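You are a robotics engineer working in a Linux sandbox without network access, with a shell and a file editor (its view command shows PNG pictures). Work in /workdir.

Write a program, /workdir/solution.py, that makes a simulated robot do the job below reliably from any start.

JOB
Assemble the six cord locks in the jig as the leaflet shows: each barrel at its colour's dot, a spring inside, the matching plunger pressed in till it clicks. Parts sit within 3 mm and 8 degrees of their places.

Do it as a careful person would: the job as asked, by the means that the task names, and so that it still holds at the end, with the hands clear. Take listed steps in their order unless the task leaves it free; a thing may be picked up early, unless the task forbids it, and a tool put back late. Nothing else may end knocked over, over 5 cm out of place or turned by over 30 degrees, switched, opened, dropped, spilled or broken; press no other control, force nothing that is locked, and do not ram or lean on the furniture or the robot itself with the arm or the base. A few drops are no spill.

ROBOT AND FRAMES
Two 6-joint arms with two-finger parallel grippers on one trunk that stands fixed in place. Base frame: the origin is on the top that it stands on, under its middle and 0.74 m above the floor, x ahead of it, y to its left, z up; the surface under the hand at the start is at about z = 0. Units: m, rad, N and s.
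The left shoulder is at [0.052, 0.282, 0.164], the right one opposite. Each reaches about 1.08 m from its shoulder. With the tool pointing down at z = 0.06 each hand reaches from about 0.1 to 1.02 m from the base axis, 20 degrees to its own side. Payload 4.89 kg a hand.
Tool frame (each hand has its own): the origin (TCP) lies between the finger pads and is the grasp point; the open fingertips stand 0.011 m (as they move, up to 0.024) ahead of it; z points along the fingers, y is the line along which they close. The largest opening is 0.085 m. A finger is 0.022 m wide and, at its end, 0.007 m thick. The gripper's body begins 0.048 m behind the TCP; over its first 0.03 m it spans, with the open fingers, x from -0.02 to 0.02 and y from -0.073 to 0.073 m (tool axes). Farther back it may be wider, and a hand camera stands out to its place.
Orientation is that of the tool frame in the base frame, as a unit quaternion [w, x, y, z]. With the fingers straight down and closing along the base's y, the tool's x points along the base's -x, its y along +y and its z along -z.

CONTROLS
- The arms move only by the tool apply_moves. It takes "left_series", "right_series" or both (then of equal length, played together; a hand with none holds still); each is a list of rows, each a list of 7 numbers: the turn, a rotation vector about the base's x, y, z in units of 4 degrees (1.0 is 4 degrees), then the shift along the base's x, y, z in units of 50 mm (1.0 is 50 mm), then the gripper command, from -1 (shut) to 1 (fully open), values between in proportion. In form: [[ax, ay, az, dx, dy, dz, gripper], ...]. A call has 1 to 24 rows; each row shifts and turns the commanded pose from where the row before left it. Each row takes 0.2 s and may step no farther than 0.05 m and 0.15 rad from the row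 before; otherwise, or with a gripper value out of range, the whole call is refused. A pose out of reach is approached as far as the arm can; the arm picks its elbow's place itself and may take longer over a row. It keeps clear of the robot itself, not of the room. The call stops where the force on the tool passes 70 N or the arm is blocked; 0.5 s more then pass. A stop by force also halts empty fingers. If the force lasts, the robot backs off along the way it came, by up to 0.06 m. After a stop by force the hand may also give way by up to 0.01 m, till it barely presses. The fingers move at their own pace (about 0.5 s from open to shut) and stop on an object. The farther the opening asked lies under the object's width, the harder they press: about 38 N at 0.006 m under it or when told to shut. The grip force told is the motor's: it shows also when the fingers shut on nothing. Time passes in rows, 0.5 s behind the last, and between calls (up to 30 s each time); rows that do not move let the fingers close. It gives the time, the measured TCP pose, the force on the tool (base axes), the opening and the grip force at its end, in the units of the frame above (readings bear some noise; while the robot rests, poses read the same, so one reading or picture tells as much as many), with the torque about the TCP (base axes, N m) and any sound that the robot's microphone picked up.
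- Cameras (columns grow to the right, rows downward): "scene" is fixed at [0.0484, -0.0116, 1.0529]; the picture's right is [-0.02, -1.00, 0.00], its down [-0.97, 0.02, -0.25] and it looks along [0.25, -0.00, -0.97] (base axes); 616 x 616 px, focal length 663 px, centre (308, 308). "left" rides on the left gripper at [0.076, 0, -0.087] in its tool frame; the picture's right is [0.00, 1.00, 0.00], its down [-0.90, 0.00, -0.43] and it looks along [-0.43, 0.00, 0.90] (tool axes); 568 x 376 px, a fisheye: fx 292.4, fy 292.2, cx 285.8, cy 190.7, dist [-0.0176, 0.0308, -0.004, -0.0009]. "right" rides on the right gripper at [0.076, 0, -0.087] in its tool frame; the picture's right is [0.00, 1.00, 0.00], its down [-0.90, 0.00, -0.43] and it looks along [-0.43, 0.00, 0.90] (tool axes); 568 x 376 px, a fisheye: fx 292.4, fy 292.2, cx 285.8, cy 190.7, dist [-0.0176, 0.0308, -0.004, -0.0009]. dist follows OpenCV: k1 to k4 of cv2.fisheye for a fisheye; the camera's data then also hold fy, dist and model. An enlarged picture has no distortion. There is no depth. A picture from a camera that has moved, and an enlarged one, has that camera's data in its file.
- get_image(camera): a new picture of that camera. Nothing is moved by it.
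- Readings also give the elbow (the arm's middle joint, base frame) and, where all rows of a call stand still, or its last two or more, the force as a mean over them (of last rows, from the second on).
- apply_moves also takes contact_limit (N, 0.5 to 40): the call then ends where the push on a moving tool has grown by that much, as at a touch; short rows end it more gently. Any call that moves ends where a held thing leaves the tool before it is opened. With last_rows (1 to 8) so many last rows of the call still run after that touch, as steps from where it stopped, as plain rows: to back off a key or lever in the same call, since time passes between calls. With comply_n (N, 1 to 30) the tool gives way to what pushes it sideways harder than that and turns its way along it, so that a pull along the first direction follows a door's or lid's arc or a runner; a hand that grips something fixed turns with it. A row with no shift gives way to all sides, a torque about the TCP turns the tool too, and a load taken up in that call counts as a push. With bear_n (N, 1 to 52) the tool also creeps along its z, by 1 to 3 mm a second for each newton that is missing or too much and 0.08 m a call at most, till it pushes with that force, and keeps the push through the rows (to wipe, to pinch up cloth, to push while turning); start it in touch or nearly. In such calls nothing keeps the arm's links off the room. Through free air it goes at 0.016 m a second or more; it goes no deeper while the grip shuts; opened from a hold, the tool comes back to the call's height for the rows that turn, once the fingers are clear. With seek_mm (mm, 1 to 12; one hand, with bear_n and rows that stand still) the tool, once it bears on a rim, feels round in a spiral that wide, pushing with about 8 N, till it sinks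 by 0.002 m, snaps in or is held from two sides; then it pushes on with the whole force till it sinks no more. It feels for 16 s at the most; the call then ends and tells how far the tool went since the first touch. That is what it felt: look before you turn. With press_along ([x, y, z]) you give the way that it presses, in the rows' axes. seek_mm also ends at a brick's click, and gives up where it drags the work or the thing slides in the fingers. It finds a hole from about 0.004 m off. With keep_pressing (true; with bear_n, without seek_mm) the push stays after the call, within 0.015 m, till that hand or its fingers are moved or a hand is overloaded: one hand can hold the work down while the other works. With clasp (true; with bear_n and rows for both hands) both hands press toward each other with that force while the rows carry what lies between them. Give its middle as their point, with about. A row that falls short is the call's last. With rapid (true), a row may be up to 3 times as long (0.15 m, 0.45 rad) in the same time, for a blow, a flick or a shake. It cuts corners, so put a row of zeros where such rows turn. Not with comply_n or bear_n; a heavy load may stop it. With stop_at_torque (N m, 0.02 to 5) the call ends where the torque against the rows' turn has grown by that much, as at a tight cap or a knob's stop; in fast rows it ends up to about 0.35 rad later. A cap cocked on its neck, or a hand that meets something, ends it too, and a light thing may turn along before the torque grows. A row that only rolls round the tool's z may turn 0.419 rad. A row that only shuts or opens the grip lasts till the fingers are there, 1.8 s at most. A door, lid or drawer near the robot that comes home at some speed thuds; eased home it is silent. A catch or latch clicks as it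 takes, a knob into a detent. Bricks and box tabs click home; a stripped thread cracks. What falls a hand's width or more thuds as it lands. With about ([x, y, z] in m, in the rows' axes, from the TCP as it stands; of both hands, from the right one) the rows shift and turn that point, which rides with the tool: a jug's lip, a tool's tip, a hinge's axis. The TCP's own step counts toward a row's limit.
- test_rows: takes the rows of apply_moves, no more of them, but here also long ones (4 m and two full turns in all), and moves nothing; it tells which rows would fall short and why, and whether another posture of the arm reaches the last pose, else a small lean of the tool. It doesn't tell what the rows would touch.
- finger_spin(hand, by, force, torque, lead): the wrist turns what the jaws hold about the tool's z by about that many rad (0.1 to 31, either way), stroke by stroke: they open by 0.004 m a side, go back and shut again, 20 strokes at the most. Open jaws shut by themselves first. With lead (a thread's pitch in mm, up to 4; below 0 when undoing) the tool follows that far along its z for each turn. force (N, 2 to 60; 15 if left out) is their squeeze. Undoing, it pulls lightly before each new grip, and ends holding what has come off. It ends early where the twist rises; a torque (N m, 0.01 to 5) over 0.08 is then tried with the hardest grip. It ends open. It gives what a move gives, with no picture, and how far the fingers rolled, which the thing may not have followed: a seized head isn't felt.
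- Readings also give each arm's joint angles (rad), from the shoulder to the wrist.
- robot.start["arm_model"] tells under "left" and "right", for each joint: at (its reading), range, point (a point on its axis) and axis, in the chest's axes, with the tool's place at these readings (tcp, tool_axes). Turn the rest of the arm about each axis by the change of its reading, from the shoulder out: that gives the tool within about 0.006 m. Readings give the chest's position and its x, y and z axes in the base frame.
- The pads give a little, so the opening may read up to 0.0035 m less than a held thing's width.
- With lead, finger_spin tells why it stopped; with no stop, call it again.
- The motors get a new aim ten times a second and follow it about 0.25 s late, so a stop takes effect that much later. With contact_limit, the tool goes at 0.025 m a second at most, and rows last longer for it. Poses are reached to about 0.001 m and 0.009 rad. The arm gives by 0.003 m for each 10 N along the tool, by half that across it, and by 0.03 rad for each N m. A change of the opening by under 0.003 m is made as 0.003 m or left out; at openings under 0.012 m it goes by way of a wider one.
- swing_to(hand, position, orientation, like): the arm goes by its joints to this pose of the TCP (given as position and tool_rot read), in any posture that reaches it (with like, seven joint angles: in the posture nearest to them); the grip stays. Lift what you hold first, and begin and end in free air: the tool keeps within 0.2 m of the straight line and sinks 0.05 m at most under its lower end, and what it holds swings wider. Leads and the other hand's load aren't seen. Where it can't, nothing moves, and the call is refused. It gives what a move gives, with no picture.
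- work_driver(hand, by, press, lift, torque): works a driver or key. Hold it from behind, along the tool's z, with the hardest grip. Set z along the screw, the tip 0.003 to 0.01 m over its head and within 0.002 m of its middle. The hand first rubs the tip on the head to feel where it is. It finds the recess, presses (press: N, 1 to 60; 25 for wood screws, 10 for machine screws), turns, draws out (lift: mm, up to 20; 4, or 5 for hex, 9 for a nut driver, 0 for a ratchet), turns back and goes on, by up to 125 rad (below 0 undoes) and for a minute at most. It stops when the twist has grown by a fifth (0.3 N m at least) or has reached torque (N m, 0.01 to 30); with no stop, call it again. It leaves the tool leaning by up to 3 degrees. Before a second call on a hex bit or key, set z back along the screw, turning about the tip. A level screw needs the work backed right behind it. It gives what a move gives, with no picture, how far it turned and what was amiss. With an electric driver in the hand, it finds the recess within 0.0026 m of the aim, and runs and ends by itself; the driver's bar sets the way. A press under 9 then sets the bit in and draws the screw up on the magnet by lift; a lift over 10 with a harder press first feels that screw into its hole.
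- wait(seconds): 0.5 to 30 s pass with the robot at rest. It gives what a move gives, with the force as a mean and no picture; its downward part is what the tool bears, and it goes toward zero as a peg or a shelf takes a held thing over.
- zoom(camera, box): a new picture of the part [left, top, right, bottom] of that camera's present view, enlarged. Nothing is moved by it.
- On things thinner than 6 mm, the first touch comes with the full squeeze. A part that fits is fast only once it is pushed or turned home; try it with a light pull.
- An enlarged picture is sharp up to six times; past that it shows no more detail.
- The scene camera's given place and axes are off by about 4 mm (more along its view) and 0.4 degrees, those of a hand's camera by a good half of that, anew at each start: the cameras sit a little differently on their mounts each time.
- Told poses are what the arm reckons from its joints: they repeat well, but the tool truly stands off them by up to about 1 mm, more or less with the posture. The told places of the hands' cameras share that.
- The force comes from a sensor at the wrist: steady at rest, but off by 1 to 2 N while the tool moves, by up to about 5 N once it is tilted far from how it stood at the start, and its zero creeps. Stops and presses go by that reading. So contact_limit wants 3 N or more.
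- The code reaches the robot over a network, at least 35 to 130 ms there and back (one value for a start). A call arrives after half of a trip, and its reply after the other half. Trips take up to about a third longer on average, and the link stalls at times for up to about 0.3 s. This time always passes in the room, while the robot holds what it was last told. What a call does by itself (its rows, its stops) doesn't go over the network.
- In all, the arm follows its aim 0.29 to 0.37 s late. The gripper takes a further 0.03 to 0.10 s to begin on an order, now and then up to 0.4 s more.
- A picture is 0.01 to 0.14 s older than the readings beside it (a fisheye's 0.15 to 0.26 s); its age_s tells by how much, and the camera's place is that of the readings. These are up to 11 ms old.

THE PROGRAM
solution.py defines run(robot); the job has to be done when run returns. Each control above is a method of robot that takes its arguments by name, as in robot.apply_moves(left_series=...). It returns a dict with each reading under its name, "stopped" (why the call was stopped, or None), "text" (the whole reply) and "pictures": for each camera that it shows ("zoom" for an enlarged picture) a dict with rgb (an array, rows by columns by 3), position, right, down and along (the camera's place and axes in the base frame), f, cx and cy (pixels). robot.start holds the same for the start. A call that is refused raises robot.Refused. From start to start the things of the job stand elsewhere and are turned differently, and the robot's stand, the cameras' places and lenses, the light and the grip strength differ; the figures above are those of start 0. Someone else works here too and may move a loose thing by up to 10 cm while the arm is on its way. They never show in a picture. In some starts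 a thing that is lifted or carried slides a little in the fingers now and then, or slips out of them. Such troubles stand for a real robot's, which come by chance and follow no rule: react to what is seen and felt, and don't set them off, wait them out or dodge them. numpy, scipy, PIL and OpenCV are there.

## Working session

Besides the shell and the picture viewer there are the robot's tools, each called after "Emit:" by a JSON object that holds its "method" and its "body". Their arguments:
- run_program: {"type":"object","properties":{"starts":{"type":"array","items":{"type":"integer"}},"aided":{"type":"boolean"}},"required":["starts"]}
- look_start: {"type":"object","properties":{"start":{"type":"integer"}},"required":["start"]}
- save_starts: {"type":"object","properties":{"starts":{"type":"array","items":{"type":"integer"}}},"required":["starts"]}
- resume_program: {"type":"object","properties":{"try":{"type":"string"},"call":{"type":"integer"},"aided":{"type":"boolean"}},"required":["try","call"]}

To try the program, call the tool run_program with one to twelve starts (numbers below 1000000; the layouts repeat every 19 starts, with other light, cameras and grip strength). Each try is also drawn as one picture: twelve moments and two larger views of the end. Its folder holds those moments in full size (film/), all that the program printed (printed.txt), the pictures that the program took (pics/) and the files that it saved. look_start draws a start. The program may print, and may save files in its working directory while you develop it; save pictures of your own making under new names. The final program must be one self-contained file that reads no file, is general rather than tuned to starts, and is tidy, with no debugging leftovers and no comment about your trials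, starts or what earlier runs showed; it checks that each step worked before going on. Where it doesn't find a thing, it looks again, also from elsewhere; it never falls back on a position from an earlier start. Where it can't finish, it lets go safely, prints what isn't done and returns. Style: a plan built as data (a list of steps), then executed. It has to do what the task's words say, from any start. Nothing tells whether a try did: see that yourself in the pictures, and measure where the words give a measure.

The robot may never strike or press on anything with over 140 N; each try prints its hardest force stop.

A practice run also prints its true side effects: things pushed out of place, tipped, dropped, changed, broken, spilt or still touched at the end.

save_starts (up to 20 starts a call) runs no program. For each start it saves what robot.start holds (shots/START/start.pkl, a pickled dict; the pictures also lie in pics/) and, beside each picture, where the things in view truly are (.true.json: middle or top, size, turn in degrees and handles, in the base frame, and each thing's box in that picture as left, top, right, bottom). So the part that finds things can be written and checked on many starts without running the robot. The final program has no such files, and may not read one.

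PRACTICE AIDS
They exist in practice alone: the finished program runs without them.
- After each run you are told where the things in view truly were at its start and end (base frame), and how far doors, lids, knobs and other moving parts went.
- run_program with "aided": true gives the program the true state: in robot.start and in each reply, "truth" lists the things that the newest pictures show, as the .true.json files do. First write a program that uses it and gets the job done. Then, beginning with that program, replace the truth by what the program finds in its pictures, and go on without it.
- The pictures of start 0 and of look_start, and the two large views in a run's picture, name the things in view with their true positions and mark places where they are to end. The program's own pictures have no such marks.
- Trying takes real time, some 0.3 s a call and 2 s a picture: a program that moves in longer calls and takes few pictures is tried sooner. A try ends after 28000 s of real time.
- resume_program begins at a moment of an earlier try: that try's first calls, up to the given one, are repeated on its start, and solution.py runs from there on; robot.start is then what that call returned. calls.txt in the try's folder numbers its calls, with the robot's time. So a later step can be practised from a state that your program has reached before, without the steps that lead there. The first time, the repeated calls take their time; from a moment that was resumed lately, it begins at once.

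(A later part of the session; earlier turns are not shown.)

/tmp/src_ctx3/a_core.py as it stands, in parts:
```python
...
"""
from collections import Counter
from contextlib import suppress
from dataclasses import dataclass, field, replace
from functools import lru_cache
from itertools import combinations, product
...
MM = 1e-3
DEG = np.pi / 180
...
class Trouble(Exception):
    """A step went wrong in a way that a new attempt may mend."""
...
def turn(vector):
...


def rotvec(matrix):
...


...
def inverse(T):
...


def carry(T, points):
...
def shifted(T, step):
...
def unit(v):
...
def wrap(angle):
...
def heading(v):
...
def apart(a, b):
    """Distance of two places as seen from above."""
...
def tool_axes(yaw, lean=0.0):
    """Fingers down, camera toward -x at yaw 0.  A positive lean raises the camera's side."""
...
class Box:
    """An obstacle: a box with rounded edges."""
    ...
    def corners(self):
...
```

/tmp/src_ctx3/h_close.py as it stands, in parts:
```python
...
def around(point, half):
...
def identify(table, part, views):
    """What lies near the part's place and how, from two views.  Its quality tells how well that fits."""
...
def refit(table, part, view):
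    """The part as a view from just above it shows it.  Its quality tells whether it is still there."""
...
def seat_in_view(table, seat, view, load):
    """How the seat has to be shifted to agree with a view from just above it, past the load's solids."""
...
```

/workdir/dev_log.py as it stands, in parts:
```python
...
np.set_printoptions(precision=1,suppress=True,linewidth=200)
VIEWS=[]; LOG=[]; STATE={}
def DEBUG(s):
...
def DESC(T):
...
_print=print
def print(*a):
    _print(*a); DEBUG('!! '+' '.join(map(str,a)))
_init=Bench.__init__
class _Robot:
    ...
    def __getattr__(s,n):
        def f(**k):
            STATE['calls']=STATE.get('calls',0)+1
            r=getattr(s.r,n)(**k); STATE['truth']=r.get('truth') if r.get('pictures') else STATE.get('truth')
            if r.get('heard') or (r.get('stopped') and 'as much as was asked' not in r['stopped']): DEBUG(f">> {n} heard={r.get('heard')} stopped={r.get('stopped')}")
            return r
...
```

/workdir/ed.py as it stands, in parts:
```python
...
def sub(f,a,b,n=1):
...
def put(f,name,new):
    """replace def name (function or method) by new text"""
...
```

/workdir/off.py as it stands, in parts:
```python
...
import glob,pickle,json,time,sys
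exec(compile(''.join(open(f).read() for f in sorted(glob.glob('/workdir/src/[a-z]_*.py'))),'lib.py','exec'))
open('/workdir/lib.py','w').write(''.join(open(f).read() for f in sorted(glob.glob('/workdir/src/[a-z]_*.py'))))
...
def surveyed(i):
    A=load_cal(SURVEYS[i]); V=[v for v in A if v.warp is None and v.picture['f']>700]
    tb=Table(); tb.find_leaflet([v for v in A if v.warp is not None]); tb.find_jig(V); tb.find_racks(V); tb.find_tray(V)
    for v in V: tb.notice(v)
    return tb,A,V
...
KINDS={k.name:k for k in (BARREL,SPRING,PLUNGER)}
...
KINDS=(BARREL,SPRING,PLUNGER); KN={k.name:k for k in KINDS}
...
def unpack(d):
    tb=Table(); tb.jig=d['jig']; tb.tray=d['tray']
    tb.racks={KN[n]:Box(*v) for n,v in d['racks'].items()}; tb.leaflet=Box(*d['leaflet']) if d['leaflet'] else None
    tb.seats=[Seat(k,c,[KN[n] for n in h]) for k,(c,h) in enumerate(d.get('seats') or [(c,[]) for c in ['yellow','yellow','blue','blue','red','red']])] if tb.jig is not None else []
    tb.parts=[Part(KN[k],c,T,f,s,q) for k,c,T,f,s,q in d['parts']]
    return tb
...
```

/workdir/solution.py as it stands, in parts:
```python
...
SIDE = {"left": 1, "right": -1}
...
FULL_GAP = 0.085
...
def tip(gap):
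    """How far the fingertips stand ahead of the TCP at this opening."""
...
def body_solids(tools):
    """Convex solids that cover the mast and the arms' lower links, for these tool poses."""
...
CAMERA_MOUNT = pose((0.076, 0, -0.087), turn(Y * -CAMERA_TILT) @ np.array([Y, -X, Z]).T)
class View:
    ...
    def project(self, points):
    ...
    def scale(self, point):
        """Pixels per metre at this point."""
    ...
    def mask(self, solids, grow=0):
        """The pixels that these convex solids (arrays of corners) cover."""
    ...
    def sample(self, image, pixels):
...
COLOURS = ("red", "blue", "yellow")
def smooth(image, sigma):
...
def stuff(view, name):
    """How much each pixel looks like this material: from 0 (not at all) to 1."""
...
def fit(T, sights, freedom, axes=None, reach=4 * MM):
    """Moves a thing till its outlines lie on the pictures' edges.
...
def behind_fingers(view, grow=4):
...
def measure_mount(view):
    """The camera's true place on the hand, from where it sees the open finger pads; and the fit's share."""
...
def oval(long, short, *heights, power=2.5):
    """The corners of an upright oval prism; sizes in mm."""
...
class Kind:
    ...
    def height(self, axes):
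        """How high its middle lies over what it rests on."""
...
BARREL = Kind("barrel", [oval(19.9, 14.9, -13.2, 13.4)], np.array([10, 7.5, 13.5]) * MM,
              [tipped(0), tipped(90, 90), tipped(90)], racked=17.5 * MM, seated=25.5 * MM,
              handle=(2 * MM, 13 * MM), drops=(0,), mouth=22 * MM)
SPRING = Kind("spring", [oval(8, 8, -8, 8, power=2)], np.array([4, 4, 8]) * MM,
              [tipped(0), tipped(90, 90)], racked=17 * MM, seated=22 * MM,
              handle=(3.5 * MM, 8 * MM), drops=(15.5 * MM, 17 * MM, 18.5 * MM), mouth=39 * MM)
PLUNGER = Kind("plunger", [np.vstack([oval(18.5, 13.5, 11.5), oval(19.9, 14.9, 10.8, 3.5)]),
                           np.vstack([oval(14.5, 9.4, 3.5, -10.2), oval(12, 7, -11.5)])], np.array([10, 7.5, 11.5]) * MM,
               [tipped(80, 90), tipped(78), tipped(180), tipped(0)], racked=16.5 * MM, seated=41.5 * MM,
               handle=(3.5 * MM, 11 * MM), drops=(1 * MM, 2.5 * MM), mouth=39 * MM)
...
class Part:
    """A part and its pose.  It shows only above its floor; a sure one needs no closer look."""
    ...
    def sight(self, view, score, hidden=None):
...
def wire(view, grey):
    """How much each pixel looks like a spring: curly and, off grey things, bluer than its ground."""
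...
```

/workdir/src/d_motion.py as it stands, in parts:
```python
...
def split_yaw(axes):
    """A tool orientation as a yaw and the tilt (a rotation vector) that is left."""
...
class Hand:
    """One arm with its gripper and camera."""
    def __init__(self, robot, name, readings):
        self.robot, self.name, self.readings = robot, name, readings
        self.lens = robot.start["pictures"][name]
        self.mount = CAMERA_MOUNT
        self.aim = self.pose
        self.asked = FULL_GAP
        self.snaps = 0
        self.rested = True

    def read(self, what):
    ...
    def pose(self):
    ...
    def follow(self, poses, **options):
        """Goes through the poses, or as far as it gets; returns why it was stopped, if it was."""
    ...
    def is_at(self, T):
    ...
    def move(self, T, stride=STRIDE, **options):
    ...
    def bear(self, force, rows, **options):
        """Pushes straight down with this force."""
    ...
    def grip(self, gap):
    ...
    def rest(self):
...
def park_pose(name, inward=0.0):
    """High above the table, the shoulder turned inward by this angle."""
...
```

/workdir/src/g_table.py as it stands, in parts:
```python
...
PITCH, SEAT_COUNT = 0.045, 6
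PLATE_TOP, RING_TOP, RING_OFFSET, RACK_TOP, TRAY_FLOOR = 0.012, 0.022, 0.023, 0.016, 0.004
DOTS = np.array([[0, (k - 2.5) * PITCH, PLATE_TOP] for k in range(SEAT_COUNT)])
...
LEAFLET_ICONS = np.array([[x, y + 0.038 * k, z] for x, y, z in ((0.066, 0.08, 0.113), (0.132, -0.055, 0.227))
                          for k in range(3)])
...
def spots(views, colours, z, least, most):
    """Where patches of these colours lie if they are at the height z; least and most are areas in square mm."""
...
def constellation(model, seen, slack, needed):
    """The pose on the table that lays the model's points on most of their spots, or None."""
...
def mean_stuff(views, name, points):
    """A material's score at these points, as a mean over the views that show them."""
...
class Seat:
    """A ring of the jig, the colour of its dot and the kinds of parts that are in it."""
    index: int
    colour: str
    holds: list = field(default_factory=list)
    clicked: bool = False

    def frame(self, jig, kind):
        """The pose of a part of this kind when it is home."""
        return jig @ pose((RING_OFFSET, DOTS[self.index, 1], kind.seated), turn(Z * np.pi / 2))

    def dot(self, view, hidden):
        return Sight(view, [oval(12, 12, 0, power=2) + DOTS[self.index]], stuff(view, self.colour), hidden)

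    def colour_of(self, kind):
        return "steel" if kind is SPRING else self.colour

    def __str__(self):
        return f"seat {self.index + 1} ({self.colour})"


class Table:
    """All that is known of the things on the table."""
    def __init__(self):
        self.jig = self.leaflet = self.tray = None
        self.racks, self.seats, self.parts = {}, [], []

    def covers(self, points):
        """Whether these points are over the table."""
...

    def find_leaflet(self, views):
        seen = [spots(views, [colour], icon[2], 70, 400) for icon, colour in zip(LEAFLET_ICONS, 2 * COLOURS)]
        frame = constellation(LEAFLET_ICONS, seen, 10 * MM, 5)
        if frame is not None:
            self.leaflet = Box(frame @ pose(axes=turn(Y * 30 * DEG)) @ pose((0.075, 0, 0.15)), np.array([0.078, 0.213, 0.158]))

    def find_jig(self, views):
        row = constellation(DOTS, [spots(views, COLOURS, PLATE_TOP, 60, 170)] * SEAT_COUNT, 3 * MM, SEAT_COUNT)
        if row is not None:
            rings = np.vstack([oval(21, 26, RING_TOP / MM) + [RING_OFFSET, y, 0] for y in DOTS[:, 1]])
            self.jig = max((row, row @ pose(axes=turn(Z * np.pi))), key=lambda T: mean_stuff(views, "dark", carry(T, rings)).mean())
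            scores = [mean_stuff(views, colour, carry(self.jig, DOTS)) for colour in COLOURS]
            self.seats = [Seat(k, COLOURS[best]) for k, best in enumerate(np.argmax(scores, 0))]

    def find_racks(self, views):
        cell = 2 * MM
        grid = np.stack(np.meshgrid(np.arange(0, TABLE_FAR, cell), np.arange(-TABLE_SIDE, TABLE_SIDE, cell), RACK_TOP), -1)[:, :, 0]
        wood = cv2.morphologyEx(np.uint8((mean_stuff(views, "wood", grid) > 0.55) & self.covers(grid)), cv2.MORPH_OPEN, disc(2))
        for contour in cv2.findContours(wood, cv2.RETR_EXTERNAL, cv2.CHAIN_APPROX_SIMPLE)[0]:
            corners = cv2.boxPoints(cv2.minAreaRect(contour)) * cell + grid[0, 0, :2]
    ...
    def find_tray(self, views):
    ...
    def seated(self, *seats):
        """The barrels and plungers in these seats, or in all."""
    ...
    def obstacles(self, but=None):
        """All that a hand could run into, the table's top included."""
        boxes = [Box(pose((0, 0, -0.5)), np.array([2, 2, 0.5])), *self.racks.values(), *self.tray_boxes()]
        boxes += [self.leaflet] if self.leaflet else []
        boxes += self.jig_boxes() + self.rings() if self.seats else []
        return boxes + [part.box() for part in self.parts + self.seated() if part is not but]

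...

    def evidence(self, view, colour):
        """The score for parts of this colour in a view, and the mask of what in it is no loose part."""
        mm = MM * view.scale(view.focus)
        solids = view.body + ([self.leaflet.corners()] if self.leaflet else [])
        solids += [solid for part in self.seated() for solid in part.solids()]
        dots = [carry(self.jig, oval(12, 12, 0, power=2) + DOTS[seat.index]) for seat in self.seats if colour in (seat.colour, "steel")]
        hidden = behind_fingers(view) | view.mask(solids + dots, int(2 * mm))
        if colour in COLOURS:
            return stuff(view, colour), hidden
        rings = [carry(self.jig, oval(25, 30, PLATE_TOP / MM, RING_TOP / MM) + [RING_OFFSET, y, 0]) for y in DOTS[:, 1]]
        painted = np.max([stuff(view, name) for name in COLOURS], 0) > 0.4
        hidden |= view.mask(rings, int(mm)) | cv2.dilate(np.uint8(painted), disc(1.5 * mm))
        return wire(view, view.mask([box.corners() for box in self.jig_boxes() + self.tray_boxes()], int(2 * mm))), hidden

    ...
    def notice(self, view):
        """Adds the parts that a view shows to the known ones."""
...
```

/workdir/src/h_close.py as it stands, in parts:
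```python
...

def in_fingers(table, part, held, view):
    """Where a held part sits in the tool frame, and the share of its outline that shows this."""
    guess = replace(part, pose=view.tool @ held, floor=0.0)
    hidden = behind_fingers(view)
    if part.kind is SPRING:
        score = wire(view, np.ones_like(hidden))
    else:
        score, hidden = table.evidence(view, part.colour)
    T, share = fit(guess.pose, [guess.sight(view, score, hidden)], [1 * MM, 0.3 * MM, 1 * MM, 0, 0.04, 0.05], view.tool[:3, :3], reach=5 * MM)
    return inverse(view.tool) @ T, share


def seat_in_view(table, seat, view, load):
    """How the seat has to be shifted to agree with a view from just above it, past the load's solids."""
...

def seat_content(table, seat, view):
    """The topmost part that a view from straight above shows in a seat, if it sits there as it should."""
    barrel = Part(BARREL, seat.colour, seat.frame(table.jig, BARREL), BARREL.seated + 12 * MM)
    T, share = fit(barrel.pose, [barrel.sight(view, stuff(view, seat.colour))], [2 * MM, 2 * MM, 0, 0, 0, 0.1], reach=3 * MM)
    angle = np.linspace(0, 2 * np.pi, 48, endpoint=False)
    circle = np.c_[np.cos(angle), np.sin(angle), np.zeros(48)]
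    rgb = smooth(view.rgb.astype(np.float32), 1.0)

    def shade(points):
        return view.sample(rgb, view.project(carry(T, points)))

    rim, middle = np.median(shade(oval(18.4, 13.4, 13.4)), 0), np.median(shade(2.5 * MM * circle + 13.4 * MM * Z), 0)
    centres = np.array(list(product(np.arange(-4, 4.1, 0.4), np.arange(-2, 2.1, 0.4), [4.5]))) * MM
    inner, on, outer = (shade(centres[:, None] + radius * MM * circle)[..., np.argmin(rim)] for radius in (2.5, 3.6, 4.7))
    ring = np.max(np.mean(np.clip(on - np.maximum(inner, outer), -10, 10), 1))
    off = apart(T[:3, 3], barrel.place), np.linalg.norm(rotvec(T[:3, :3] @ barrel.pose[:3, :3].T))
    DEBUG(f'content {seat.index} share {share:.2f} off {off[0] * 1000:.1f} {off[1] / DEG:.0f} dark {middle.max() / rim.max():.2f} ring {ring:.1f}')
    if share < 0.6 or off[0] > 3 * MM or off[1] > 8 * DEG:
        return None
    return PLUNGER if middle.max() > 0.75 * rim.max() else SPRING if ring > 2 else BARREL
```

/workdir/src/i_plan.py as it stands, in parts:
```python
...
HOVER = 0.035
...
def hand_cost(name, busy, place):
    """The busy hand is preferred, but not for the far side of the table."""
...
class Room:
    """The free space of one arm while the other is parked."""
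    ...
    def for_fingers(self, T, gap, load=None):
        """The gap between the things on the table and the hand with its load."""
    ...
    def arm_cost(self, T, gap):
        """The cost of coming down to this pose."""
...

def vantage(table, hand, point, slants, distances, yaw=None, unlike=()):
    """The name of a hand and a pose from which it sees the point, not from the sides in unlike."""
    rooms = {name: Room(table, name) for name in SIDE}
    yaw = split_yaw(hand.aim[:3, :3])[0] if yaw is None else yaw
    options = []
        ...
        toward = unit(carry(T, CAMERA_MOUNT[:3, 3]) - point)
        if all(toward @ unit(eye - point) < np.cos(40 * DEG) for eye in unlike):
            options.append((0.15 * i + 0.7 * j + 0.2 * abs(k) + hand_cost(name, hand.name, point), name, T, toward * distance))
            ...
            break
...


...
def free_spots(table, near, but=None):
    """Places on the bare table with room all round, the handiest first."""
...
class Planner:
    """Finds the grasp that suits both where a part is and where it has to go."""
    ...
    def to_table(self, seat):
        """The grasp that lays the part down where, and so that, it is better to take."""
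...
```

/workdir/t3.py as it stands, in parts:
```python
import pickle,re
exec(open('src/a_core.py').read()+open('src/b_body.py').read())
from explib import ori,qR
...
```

```bash
cd /workdir && cat > /tmp/e2.py <<'E'
import sys; sys.path.insert(0,'/workdir')
from ed import *
# ---- table
sub('g_table.py','''    index: int
    colour: str
''','''    index: int
    colour: str = None
''')
sub('g_table.py','''    def colour_of(self, kind):
        return "steel" if kind is SPRING else self.colour

    def __str__(self):
        return f"seat {self.index + 1} ({self.colour})"
''','''    def colour_of(self, kind):
        return "steel" if kind is SPRING else self.colour

    @property
    def due(self):
        """The kind of part that goes in next."""
        return next((kind for kind in KINDS if kind not in self.holds), None)
''')
sub('g_table.py','self.racks, self.seats, self.parts = {}, [], []','self.racks, self.parts = {}, []\n        self.seats = [Seat(k) for k in range(SEAT_COUNT)]')
put('g_table.py','find_jig','''
    def find_jig(self, views):
        """Notes the colours of the dots and returns the jig's rough pose."""
        row = constellation(DOTS, [spots(views, COLOURS, PLATE_TOP, 60, 170)] * SEAT_COUNT, 3 * MM, SEAT_COUNT)
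        if row is None:
            raise Trouble("the jig is not to be seen")
        rings = np.vstack([oval(21, 26, RING_TOP / MM) + [RING_OFFSET, y, 0] for y in DOTS[:, 1]])
        jig = max((row, row @ pose(axes=turn(Z * np.pi))), key=lambda T: mean_stuff(views, "dark", carry(T, rings)).mean())
        scores = [mean_stuff(views, colour, carry(jig, DOTS)) for colour in COLOURS]
        for seat, best in zip(self.seats, np.argmax(scores, 0)):
            seat.colour = COLOURS[best]
        return jig
''')
put('g_table.py','find_leaflet','''
    def find_leaflet(self, views):
        seen = [spots(views, [colour], icon[2], 70, 400) for icon, colour in zip(LEAFLET_ICONS, 2 * COLOURS)]
        frame = constellation(LEAFLET_ICONS, seen, 10 * MM, 5)
        if frame is None:
            raise Trouble("the leaflet is not to be seen")
        self.leaflet = Box(frame @ pose(axes=turn(Y * 30 * DEG)) @ pose((0.075, 0, 0.15)), np.array([0.078, 0.213, 0.158]))
''')
sub('g_table.py','self.rings() if self.seats else []','self.rings() if self.jig is not None else []')
sub('g_table.py','''    def evidence(self, view, colour):
        """The score for parts of this colour in a view, and the mask of what in it is no loose part."""
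        mm = MM * view.scale(view.focus)
        solids = view.body + ([self.leaflet.corners()] if self.leaflet else [])
        solids += [solid for part in self.seated() for solid in part.solids()]
        dots = [carry(self.jig, oval(12, 12, 0, power=2) + DOTS[seat.index]) for seat in self.seats if colour in (seat.colour, "steel")]
        hidden = behind_fingers(view) | view.mask(solids + dots, int(2 * mm))
''','''    def lookalikes(self, colour):
        """The dots and seated parts that could be taken for a loose part of this colour, as solids."""
        seats = [seat for seat in self.seats if colour in (seat.colour, "steel")]
        dots = [carry(self.jig, oval(12, 12, 0, power=2) + DOTS[seat.index]) for seat in seats]
        return dots + [solid for seat in seats for part in self.seated(seat) for solid in part.solids()]

    def evidence(self, view, colour):
        """The score for parts of this colour in a view, and the mask of what in it is no loose part."""
        mm = MM * view.scale(view.focus)
        solids = [*view.body, self.leaflet.corners(), *(solid for part in self.seated() for solid in part.solids())]
        hidden = behind_fingers(view) | view.mask(solids + self.lookalikes(colour), int(2 * mm))
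''')
# ---- close looks
put('h_close.py','in_fingers','''
def in_fingers(table, part, held, view):
    """Where a held part sits in the tool frame, and the share of its outline that shows this."""
    guess = replace(part, pose=view.tool @ held, floor=0.0)
    hidden = behind_fingers(view)
    if part.kind is SPRING:
        score = wire(view, np.ones_like(hidden))
    else:
        score = stuff(view, part.colour)
        hidden |= view.mask(table.lookalikes(part.colour), int(1.5 * MM * view.scale(view.focus)))
    T, share = fit(guess.pose, [guess.sight(view, score, hidden)], [1 * MM, 0.3 * MM, 1 * MM, 0, 0.04, 0.05], view.tool[:3, :3], reach=5 * MM)
    return inverse(view.tool) @ T, share
''')
put('h_close.py','seat_content','''
def is_hollow(view, barrel):
    """Whether the barrel's top end is the open one: a closed end is evenly shaded."""
    face = np.vstack([oval(17.5 * share, 12.5 * share, 13.4) for share in (0.25, 0.5, 0.75, 1)])
    shade = view.sample(smooth(view.rgb.astype(np.float32), 1.0), view.project(carry(barrel.pose, face))).max(-1)
    dim, bright = np.percentile(shade, (10, 90))
    DEBUG(f'hollow {dim:.0f} {bright:.0f}')
    return dim < 0.72 * bright


def seat_content(table, seat, view):
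    """The topmost part that a view from straight above shows in a seat, if it sits there as it should."""
    rgb = smooth(view.rgb.astype(np.float32), 1.0)
    angle = np.linspace(0, 2 * np.pi, 48, endpoint=False)
    circle = np.c_[np.cos(angle), np.sin(angle), np.zeros(48)]

    def top_face(kind):
        part = Part(kind, seat.colour, seat.frame(table.jig, kind), kind.seated + kind.half[2] - 2 * MM)
        T, share = fit(part.pose, [part.sight(view, stuff(view, seat.colour))], [2 * MM, 2 * MM, 0, 0, 0, 0.1], reach=3 * MM)
        DEBUG(f'top {kind.name} share {share:.2f} off {apart(T[:3, 3], part.place) * 1000:.1f} {abs(rotvec(T[:3, :3] @ part.pose[:3, :3].T)[2]) / DEG:.0f}')
        return T, share > 0.6 and apart(T[:3, 3], part.place) < 3 * MM and abs(rotvec(T[:3, :3] @ part.pose[:3, :3].T)[2]) < 8 * DEG

    def shade(points):
        return view.sample(rgb, view.project(carry(barrel, points)))

    barrel, in_place = top_face(BARREL)
    rim, middle = np.median(shade(oval(18.4, 13.4, 13.4)), 0), np.median(shade(2.5 * MM * circle + 13.4 * MM * Z), 0)
    centres = np.array(list(product(np.arange(-4, 4.1, 0.4), np.arange(-2, 2.1, 0.4), [4.5]))) * MM
    inner, on, outer = (shade(centres[:, None] + radius * MM * circle)[..., np.argmin(rim)] for radius in (2.5, 3.6, 4.7))
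    ring = np.max(np.mean(np.clip(on - np.maximum(inner, outer), -10, 10), 1))
    DEBUG(f'content {seat.index} {seat.colour} due {seat.due.name} dark {middle.max() / rim.max():.2f} ring {ring:.1f} rim {rim.max():.0f}')
    if middle.max() > 0.8 * rim.max():
        return PLUNGER if top_face(PLUNGER)[1] else None
    return (SPRING if ring > 2 else BARREL) if in_place else None
''')
sub('i_plan.py','''def vantage(table, hand, point, slants, distances, yaw=None, unlike=()):
    """The name of a hand and a pose from which it sees the point, not from the sides in unlike."""''','''def vantage(table, hand, point, slants, distances, yaw=None, suits=lambda toward: True):
    """The name of a hand and a pose from which it sees the point, out of a direction that suits."""''')
sub('i_plan.py','''if all(toward @ unit(eye - point) < np.cos(40 * DEG) for eye in unlike):''','''if suits(toward):''')
sub('a_core.py','from functools import lru_cache','from functools import lru_cache, partial')
sub('a_core.py','from collections import Counter\n','from collections import Counter\nfrom collections.abc import Callable\n')
E
python3 /tmp/e2.py
cat > src/j_work.py <<'E'


# ---------------------------------------------------------------- the hands at work

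SQUEEZE = {BARREL: 4.5 * MM, SPRING: 3 * MM, PLUNGER: 6 * MM}
TOUCH, FEEL, PRESSES = 4, 8, (20, 35, 50)


class Bench:
    """Both hands and what they know of the table.  One works while the other is parked."""

    def __init__(self, robot):
        readings = dict(robot.start)
        self.hands = {name: Hand(robot, name, readings) for name in SIDE}
        self.hand = self.hands["right"]
        self.table = Table()
        self.load = self.grasp = None
        self.failed = []            # tool poses at which a grasp went wrong
        self.empty = []             # places where a part seemed to be and was not
        self.given_up = Counter()   # parts that a whole search did not find
        self.count = Counter()

    # -- moving and looking

    def use(self, name):
        if name != self.hand.name:
            self.park()
            self.hand = self.hands[name]

    def park(self):
        self.travel(park_pose(self.hand.name))

    def travel(self, T):
        load = None
        if self.load:
            load = np.c_[carry(self.grasp.held, Box(pose(), self.load.kind.half).corners()), np.full(8, 2 * MM)]
        route = Room(self.table, self.hand.name).route(self.hand.aim, T, self.hand.gap, load)
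        if route is None:
            raise Trouble("there is no free way for the arm")
        self.hand.follow(route)
        self.check_grip()
        if not self.hand.is_at(T):
            raise Trouble("the arm fell short")

    def lower(self, T):
        """Comes down gently to the pose; returns how far above it something was felt, else 0."""
        felt = self.hand.move(T, stride=3 * MM, contact_limit=TOUCH)
        self.hand.rest()
        self.check_grip()
        return self.hand.pose[2, 3] - T[2, 3] if felt else 0.0

    def lift(self, height=HOVER):
        self.hand.move(shifted(self.hand.aim, height * Z))
        self.check_grip()

    def check_grip(self):
        if self.load and self.hand.read("finger_force") < 4:
            self.load = None
            raise Trouble("it is not in the fingers")
        if self.load and abs(self.hand.gap - self.grasp.width) > 3 * MM:
            self.grasp.width = self.hand.gap
            raise Trouble("it has turned in the fingers")

    def look(self, points=None):
        view = self.hand.look(points)
        view.body = body_solids({name: hand.pose for name, hand in self.hands.items()})
        return view

    def look_at(self, points, slants, distances, **wishes):
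        name, T = vantage(self.table, self.hand, np.mean(points, 0), np.array(slants) * DEG, distances, **wishes)
        self.use(name)
        self.travel(T)
        return self.look(points)

    def vary(self, what, *choices):
        """The next of these choices, so that a repeated look is from elsewhere."""
        self.count[what] += 1
        return choices[(self.count[what] - 1) % len(choices)]

    # -- finding things

    def get_ready(self):
        """Parks the hands, finds where their cameras sit, and finds the leaflet that stands in their way."""
        inward, views = self.vary("park", 0, 0.3, -0.2), []
        for hand in self.hands.values():
            hand.grip(FULL_GAP)
            hand.move(shifted(hand.aim, max(0, 0.43 - hand.aim[2, 3]) * Z))
            hand.move(park_pose(hand.name, inward))
        for hand in self.hands.values():
            mount, share = measure_mount(hand.look(carry(hand.pose, [[0, 0.06, 0.012], [0, -0.06, 0.012]])))
            DEBUG(f'mount {(mount - CAMERA_MOUNT)[:3, 3] * 1000} {share:.2f}')
            if share > hand.mount_share:
                hand.mount, hand.mount_share = mount, share
            views.append(hand.look())
        for hand in self.hands.values():
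            hand.move(park_pose(hand.name))
        if min(hand.mount_share for hand in self.hands.values()) < 0.6 and self.count["park"] < 3:
            raise Trouble("the fingers do not show well")
        self.table.find_leaflet(views)

    def tile(self, x, y, half, **how):
        return self.look_at(np.array([[x + dx, y + dy, 0] for dx, dy in product((-half, half), repeat=2)]), **how)

    def survey(self):
        """Looks over the whole table and notes afresh what lies where."""
        table, views, aside = self.table, [], self.vary("survey", 0, 0.04, -0.04)
        for k, y in enumerate((-0.46, -0.23, 0.0, 0.21, 0.42)[::-SIDE[self.hand.name]]):
            for x, slant in ((0.15, -15), (0.43, 12))[::1 if k % 2 else -1]:
                with suppress(Trouble):
                    views.append(self.tile(x, y + aside, 0.15, slants=[slant, 0], distances=[0.47, 0.55], yaw=0))
        if table.jig is None:
            rough = table.find_jig(views)
            view = self.look_at(carry(rough, 1.15 * DOTS), [0, 12], [0.26, 0.33], yaw=heading(rough[:3, 0]))
            jig, share = fit(rough, [seat.dot(view, behind_fingers(view)) for seat in table.seats], [4 * MM, 4 * MM, 0, 0, 0, 0.03])
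            DEBUG(f'jig {(jig - rough)[:3, 3] * 1000} {jig[:3, 3] * 1000} {heading(jig[:3, 0]) / DEG:.1f} {share:.2f}')
            if share < 0.6:
                raise Trouble("the jig's dots do not show well")
            table.jig = jig
        table.find_racks(views)
        table.find_tray(views)
        table.parts = []
        for view in views:
            table.notice(view)
        DEBUG(f'survey {len(views)} views {len(table.parts)} parts racks {len(table.racks)} tray {table.tray is not None} lacking {[(k.name, c) for k, c in self.lacking()]}')

    def candidates(self):
        return [part for part in self.table.parts if sum(apart(part.place, place) < 0.01 for place in self.empty) < 2]

    def lacking(self):
        wanted = Counter((kind, seat.colour_of(kind)) for seat in self.table.seats for kind in KINDS if kind not in seat.holds)
        return wanted - Counter((part.kind, part.colour) for part in self.candidates())

    def search(self):
        """Looks for the parts that are lacking: over the table, into the seats, then closely and from all sides."""
        near = self.hand.aim[:3, 3]
        self.survey()
        for seat in sorted(self.table.seats, key=lambda seat: apart(seat.frame(self.table.jig, BARREL)[:3, 3], near)):
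            if (seat.due, seat.colour_of(seat.due)) in self.lacking():
                self.note(seat)
        places = np.array(list(product(np.arange(0.06, 0.62, 0.17), np.arange(-0.6, 0.7, 0.17))))
        places = sorted(places[self.table.covers(np.c_[places, np.zeros(len(places))])], key=lambda place: apart(place, near))
        rounds = [(slant, place) for some in (places[:6], places[6:]) for slant in (5, 25, -25) for place in some]
        for slant, (x, y) in rounds:
            if not self.lacking() - self.given_up:
                return
            DEBUG(f'search {x:.2f} {y:.2f} for {[(k.name, c) for k, c in self.lacking()]}')
            with suppress(Trouble):
                self.table.notice(self.tile(x, y, 0.1, slants=[slant, 0], distances=[0.34, 0.45, 0.55], yaw=heading((x + 0.2, y)) * (slant > 5)))
        self.given_up = self.lacking()
        self.count["vain search"] += 1

    def inspect(self, part):
        """Looks at a part from two sides and notes how it lies."""
        how = dict(slants=[25, -25, 12, 35], distances=[0.21, 0.27, 0.35])
        first = self.look_at(around(part.place, 0.018), **how)
        second = self.look_at(around(part.place, 0.018), suits=lambda toward: toward @ unit(first.eye - part.place) < 0.77, **how)
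        found = identify(self.table, part, [first, second])
        DEBUG(f'inspect {part} -> {found} {found.place * 1000} axis {found.pose[:3, 2] * 10} x {found.pose[:3, 0] * 10} q {found.quality:.2f}')
        self.table.parts.remove(part)
        if found.quality < (0.4 if found.kind is SPRING else 0.6):
            self.empty.append(part.place)
            raise Trouble(f"the {part} is not where it seemed to be")
        self.table.parts.append(found)
        if found.kind is BARREL:
            self.find_open_end(found)
        return found

    def find_open_end(self, barrel):
        """Turns what is known of a barrel so that its top is its open end."""
        flip = pose(axes=turn(X * np.pi))
        for _ in range(2):
            end = barrel.pose[:3, 2]
            with suppress(Trouble):
                view = self.look_at(around(barrel.place + 0.013 * end, 0.014), [0, 12] if barrel.upright else [50, -50, 38, -38],
                                    [0.2, 0.27], yaw=heading(end), suits=lambda toward: toward @ end > 0.55)
                barrel.pose = barrel.pose if is_hollow(view, barrel) else barrel.pose @ flip
                return
            barrel.pose = barrel.pose @ flip

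    def choose(self, seat):
        """The part to move for this seat, with its pose well known: one that lies in the way, else the surest that suits."""
        kind, home = seat.due, seat.frame(self.table.jig, BARREL)[:3, 3]
        for part in self.candidates():
            if apart(part.place, home) < 0.022:
                return self.inspect(part)

        def mishaps(part):
            return sum(apart(place, part.place) < 0.03 for place in self.empty + [T[:3, 3] for T in self.failed])

        while parts := [part for part in self.candidates() if part.colour == seat.colour_of(kind) and (part.kind is kind or not part.sure)]:
            part = min(parts, key=lambda part: (part.kind is not kind, mishaps(part), not part.sure, -part.quality))
            part = part if part.sure and not mishaps(part) else self.inspect(part)
            if part.kind is kind:
                return part
        if self.count["vain search"] < 2:
            self.given_up, self.empty = Counter(), []
        raise Trouble(f"no {seat.colour_of(kind)} {kind.name} is to be found")

    def note(self, seat):
        """Looks into a seat; notes and returns whether the part that was due sits in it."""
        points = around(seat.frame(self.table.jig, BARREL)[:3, 3] + 0.01 * Z, 0.013)
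        for yaw in split_yaw(self.hand.aim[:3, :3])[0] + np.array([0, np.pi / 2]):
            if seat_content(self.table, seat, self.look_at(points, [0], [0.18, 0.24, 0.32], yaw=yaw)) is seat.due:
                seat.holds.append(seat.due)
                return True
        return False

    # -- handling parts

    def pick(self, part, grasp):
        self.failed.append(grasp.tool)
        self.use(grasp.hand)
        self.hand.grip(grasp.opening)
        self.travel(shifted(grasp.tool, HOVER * Z))
        seen = refit(self.table, part, self.look(around(part.place, 0.018)))
        DEBUG(f'refit {(seen.place - part.place) * 1000} {rotvec(seen.pose[:3, :3] @ part.pose[:3, :3].T)[2] / DEG:.0f} q {seen.quality:.2f}')
        self.table.parts.remove(part)
        if seen.quality < 0.6:
            self.empty.append(part.place)
            raise Trouble(f"the {part} is no longer there")
        tool = seen.pose @ inverse(part.pose) @ grasp.tool
        self.hand.move(shifted(tool, 0.6 * HOVER * Z))
        short = self.lower(tool)
        if short > 1.5 * MM:
            self.table.parts.append(replace(seen, sure=False))
            raise Trouble(f"the fingers met something {short / MM:.0f} mm too early")
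        self.hand.grip(grasp.width - SQUEEZE[part.kind])
        self.hand.rest()
        off_aim = (inverse(self.hand.pose) @ tool)[:3, 3] * [1, 0, 1]
        self.load, self.grasp = seen, replace(grasp, held=shifted(grasp.held, off_aim))
        DEBUG(f'grip gap {self.hand.gap * 1000:.1f} of {grasp.width * 1000:.1f} F {self.hand.read("finger_force")} off {off_aim * 1000}')
        self.check_grip()
        self.lift()
        self.failed.pop()

    def let_go(self):
        self.load = None
        self.hand.grip(self.grasp.width + 8 * MM)
        self.lift()

    def lay_down(self, goal):
        """Lays the load on the table in this pose."""
        tool = goal @ inverse(self.grasp.held)
        self.travel(shifted(tool, HOVER * Z))
        self.lower(shifted(tool, -0.5 * MM * Z))
        part = replace(self.load, pose=goal, floor=0.0, sure=False)
        self.let_go()
        self.table.parts.append(part)

    def line_up(self, seat):
        """Measures the load and the seat in one view; returns the tool pose that brings them together."""
        grasp = self.grasp
        self.travel(shifted(grasp.goal @ inverse(grasp.held), HOVER * Z))
        view = self.look(np.vstack([around((self.hand.pose @ grasp.held)[:3, 3], 0.016),
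                                    around(grasp.goal[:3, 3] * [1, 1, 0] + 0.02 * Z, 0.024)]))
        held, share = in_fingers(self.table, self.load, grasp.held, view)
        DEBUG(f'held {(held - grasp.held)[:3, 3] * 1000} {rotvec(held[:3, :3] @ grasp.held[:3, :3].T) / DEG} share {share:.2f}')
        if share > 0.5:
            grasp.held = held
        shift, share = seat_in_view(self.table, seat, view, replace(self.load, pose=view.tool @ grasp.held, floor=0.0).solids())
        DEBUG(f'seat {shift * 1000} share {share:.2f}')
        return shifted(grasp.goal, shift) @ inverse(grasp.held)

    def insert(self, seat):
        """Sets the load into the seat, feeling round for the mouth if it meets the rim."""
        kind, snaps = self.load.kind, self.hand.snaps
        depth = kind.mouth - (self.grasp.goal[2, 3] - kind.half[2])
        for spiral in (4, 6, 8):
            tool = self.line_up(seat)
            self.hand.move(shifted(tool, (depth + 5 * MM) * Z))
            short = self.lower(tool)
            DEBUG(f'lower short {short * 1000:.1f} of {depth * 1000:.1f} at {(self.hand.pose - tool)[:3, 3] * 1000}')
            if short > 2 * MM and self.hand.snaps == snaps:
                self.hand.bear(FEEL, 2, seek_mm=spiral)
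                self.check_grip()
                short = self.hand.pose[2, 3] - tool[2, 3]
                DEBUG(f'sought at {(self.hand.pose - tool)[:3, 3] * 1000}')
            seat.clicked = kind is PLUNGER and self.hand.snaps > snaps
            if short < depth / 2 or seat.clicked:
                return self.let_go()
            self.lift(HOVER - short)
        raise Trouble("it does not go in")

    def put_aside(self):
        """Lays the load on a free spot, held as it is."""
        room = Room(self.table, self.hand.name)
        carried = self.hand.aim @ self.grasp.held
        for spot, yaw in product(free_spots(self.table, carried[:3, 3]), (0, 45, -45, 90, -90, 180)):
            axes = turn(Z * yaw * DEG) @ carried[:3, :3]
            goal = pose(spot + Z * self.load.kind.height(axes), axes)
            tool = goal @ inverse(self.grasp.held)
            if room.arm_cost(tool, self.hand.gap) < 2 and room.for_fingers(shifted(tool, 5 * MM * Z), self.hand.gap + 8 * MM) > 3 * MM:
                return self.lay_down(goal)

    def recover(self):
        """Leaves the hand empty and in free air."""
        with suppress(Trouble):
            if self.load:
                self.put_aside()
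        with suppress(Trouble):
            if self.load:
                self.lower(shifted(self.hand.aim, -self.hand.aim[2, 3] * Z))
        self.load = None
        if self.hand.aim[2, 3] < 0.075:
            self.hand.grip(max(self.hand.asked, self.hand.gap + 8 * MM * (self.hand.read("finger_force") > 1)))
            self.lift(0.08 - self.hand.aim[2, 3])

    # -- the steps of the plan

    def fit_part(self, seat):
        """Brings the part that is due into the seat, or at least to where it is better to take."""
        kind = seat.due
        if self.lacking() - self.given_up:
            self.search()
            if seat.due is not kind:
                return
        part = self.choose(seat)
        planner = Planner(self.table, part, self.hand.name, self.failed)
        grasp = planner.plan(seat) if (part.kind, part.colour) == (kind, seat.colour_of(kind)) else planner.to_table(seat)
        if grasp.cost == np.inf:
            self.failed.append(part.pose)
            raise Trouble(f"the {part} cannot be gripped where it lies")
        DEBUG(f'{part} for {seat.index} at {part.place * 1000} {grasp.hand} c{grasp.cost:.1f} {DESC(grasp.tool)}>{DESC(grasp.goal @ inverse(grasp.held))} {"" if grasp.direct else "STAGE"}')
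        self.pick(part, grasp)
        if not grasp.direct:
            return self.lay_down(grasp.goal)
        self.insert(seat)
        if not self.note(seat):
            seat.clicked = False
            raise Trouble("it does not sit in its seat")

    def press(self, seat):
        """Presses the plunger with the shut fingertips till it clicks."""
        top = seat.frame(self.table.jig, PLUNGER)[:3, 3] + Z * (PLUNGER.half[2] + tip(0))
        yaw = split_yaw(self.hand.aim[:3, :3])[0]
        rooms = {name: Room(self.table, name) for name in SIDE}
        _, name, k = min((rooms[name].arm_cost(pose(top, tool_axes(k * np.pi / 2)), 0) + hand_cost(name, self.hand.name, top)
                          + 0.1 * abs(wrap(k * np.pi / 2 - yaw)), name, k) for name, k in product(SIDE, range(4)))
        tool = pose(top, tool_axes(k * np.pi / 2))
        self.use(name)
        self.travel(shifted(tool, 0.02 * Z))
        self.hand.grip(0.0)
        snaps = self.hand.snaps
        short = self.lower(shifted(tool, -3 * MM * Z))
        for force in PRESSES:
            if self.hand.snaps == snaps:
                self.hand.bear(force, 8)
                DEBUG(f'press {seat.index} touch {short * 1000 - 3:.1f} force {force} {self.hand.read("force")} depth {(self.hand.pose[2, 3] - top[2]) * 1000:.1f} snaps {self.hand.snaps - snaps}')
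        self.lift(0.025)
        seat.clicked = self.hand.snaps > snaps
        if not seat.clicked:
            raise Trouble("it did not click")


# ---------------------------------------------------------------- the plan

MOST_TRIES = 10


@dataclass
class Step:
    """Something to do, the test of whether it is done, and the step that has to be done before."""
    name: str
    action: Callable
    is_done: Callable
    after: "Step" = None
    tries: int = 0

    def is_due(self):
        return self.tries < MOST_TRIES and not self.is_done() and (self.after is None or self.after.is_done())


def make_plan(bench):
    """The steps in the leaflet's order."""
    table = bench.table

    def fitting(kind, seat, after):
        return Step(f"{kind.name} into seat {seat.index + 1}", partial(bench.fit_part, seat), lambda: kind in seat.holds, after)

    def pressing(seat, after):
        return Step(f"press at seat {seat.index + 1}", partial(bench.press, seat), lambda: seat.clicked, after)

    ready = Step("get ready", bench.get_ready, lambda: table.leaflet is not None)
    survey = Step("find the jig and the parts", bench.survey, lambda: table.jig is not None, ready)
    barrels = [fitting(BARREL, seat, survey) for seat in table.seats]
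    springs = [fitting(SPRING, seat, after) for seat, after in zip(table.seats, barrels)]
    plungers = [fitting(PLUNGER, seat, after) for seat, after in zip(table.seats, springs)]
    presses = [pressing(seat, after) for seat, after in zip(table.seats, plungers)]
    clear = Step("clear the hands", bench.park, lambda: bench.hand.is_at(park_pose(bench.hand.name)))
    return [ready, survey, *barrels, *springs, *plungers, *presses, clear]


def run(robot):
    bench = Bench(robot)
    plan = make_plan(bench)
    while step := next(filter(Step.is_due, plan), None):
        step.tries += 1
        try:
            step.action()
        except (Trouble, robot.Refused) as trouble:
            print(f"{step.name}: {trouble}")
            bench.recover()
    undone = [step.name for step in plan if not step.is_done()]
    print("Not done: " + "; ".join(undone) if undone else "All six cord locks are assembled.")
E
python3 - <<'E'
import sys; sys.path.insert(0,'/workdir')
from ed import *
sub('d_motion.py','        self.mount = CAMERA_MOUNT\n','        self.mount, self.mount_share = CAMERA_MOUNT, 0.0\n')
s=open('/workdir/dev_log.py').read()
s=s.replace("""            STATE['calls']=STATE.get('calls',0)+1
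""","""            STATE['calls']=STATE.get('calls',0)+1
            if STATE['calls']>MAXCALLS or STATE.get('troubles',0)>MAXTROUBLES: raise RuntimeError('dev guard')
""").replace("_print(*a); DEBUG(","STATE['troubles']=STATE.get('troubles',0)+1; _print(*a); DEBUG(").replace("VIEWS=[];","MAXCALLS=1300; MAXTROUBLES=9; VIEWS=[];")
s=s.replace("""and 'as much as was asked' not in r['stopped']): DEBUG(f">> {n} heard={r.get('heard')} stopped={r.get('stopped')}")""","""and 'as much as was asked' not in r['stopped']): DEBUG(f">> {n} heard={r.get('heard')} stopped={(r.get('stopped') or '').split(';')[0][-90:]}")""")
open('/workdir/dev_log.py','w').write(s)
s=open('/workdir/off.py').read()
s=s.replace("tb.find_jig(V); tb","tb.jig=tb.find_jig(V); tb").replace("zip(","zip(").replace("if tb.jig is not None else []\n","\n")
open('/workdir/off.py','w').write(s)
E
./build.sh dev_log.py && python3 -m pyflakes solution.py 2>&1 | head; time python3 t_plan.py 15 0 2>&1 | tail
```

```text
python3.13: No module named pyflakes
15
   p3R c4.4 75/0>90/-0 o12 h-7,3.2 STAGE[ 250. -100.] r15,7 t2.4,0.0 @[320. -92.]
0
   p1R c4.1 120/0>45/-0 o12 h-5,4.0 STAGE[ 430. -220.] r19,15 t1.9,0.1 @[ 359. -198.]
real	0m13.007s
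user	0m12.907s
sys	0m0.044s
```

Emit:
{"method": "run_program", "body": {"starts": [15], "aided": true}}

```text
start 15: the program ran to its end; ended at 1007 s after 692 calls; force stops 0; side effects: none; picture: runs/017_start15/film.png
truly, at the start (base frame, m): red barrel middle [0.396, 0.375, 0.018], turned -87.0 degrees; small spring middle [0.156, 0.174, 0.008], turned 178.0 degrees; red barrel middle [0.355, 0.424, 0.018], turned -109.0 degrees; small spring middle [0.136, 0.009, 0.008], turned -89.0 degrees; blue barrel middle [0.348, 0.334, 0.018], turned -92.0 degrees; small spring middle [0.294, 0.135, 0.008], turned -37.0 degrees; blue barrel middle [0.4, 0.42, 0.018], turned -75.0 degrees; small spring middle [0.14, 0.071, 0.008], turned 54.0 degrees; yellow barrel middle [0.351, 0.379, 0.018], turned -101.0 degrees; small spring middle [0.18, -0.061, 0.008], turned -161.0 degrees; yellow barrel middle [0.393, 0.33, 0.018], turned -84.0 degrees; small spring middle [0.114, 0.061, 0.008], turned 16.0 degrees; red plunger middle [0.259, -0.231, 0.017], turned -98.0 degrees; red plunger middle [0.518, -0.207, 0.007], turned -112.0 degrees; blue plunger middle [0.322, -0.092, 0.008], turned 76.0 degrees; blue plunger middle [0.454, -0.214, 0.007], turned 164.0 degrees
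truly, at the end (base frame, m): red barrel middle [0.345, 0.183, 0.026], turned 90.0 degrees; red barrel middle [0.345, 0.138, 0.026], turned 91.0 degrees; blue barrel middle [0.345, 0.092, 0.026], turned 87.0 degrees; blue barrel middle [0.345, 0.047, 0.026], turned -97.0 degrees; yellow barrel middle [0.345, -0.043, 0.026], turned 90.0 degrees; yellow barrel middle [0.345, 0.002, 0.026], turned 89.0 degrees; red plunger middle [0.259, -0.231, 0.017], turned -98.0 degrees; red plunger middle [0.518, -0.207, 0.007], turned -112.0 degrees; blue plunger middle [0.334, -0.107, 0.008], turned 74.0 degrees; blue plunger middle [0.345, 0.047, 0.043], turned 80.0 degrees; yellow plunger middle [0.345, -0.043, 0.043], turned -90.0 degrees; yellow plunger middle [0.345, 0.002, 0.043], turned 85.0 degrees; plunger holder middle [0.282, -0.234, 0.008], turned -98.0 degrees; spring holder middle [0.245, 0.07, 0.007], turned -90.0 degrees; leaflet middle [0.59, 0.121, 0.133], turned -92.0 degrees
barrel into seat 4: it is not in the fingers
barrel into seat 4: the arm fell short
barrel into seat 4: the blue barrel is not where it seemed to be
barrel into seat 4: the arm fell short
plunger into seat 2: the arm fell short
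plunger into seat 3: it is not in the fingers
plunger into seat 4: it is not in the fingers
plunger into seat 4: it has turned in the fingers
plunger into seat 4: the arm fell short
plunger into seat 4: the fingers met something 2 mm too early
py", line 1763, in run
    bench.recover()
    ~~~~~~~~~~~~~^^
  File "solution.py", line 1666, in recover
    self.hand.grip(max(self.hand.asked, self.hand.gap + 8 * MM * (self.hand.read("finger_force") > 1)))
    ~~~~~~~~~~~~~~^^^^^^^^^^^^^^^^^^^^^^^^^^^^^^^^^^^^^^^^^^^^^^^^^^^^^^^^^^^^^^^^^^^^^^^^^^^^^^^^^^^^^
  File "solution.py", line 412, in grip
    self.send([[0] * 6])
    ~~~~~~~~~^^^^^^^^^^^
  File "solution.py", line 381, in send
    return self.take_in(self.robot.apply_moves(**{f"{self.name}_series": series}, **options))
                        ~~~~~~~~~~~~~~~~~~~~~~^^^^^^^^^^^^^^^^^^^^^^^^^^^^^^^^^^^^^^^^^^^^^^
  File "solution.py", line 1784, in f
    if STATE['calls']>MAXCALLS or STATE.get('troubles',0)>MAXTROUBLES: raise RuntimeError('dev guard')
                                                                       ^^^^^^^^^^^^^^^^^^^^^^^^^^^^^^^
RuntimeError: dev guard
```

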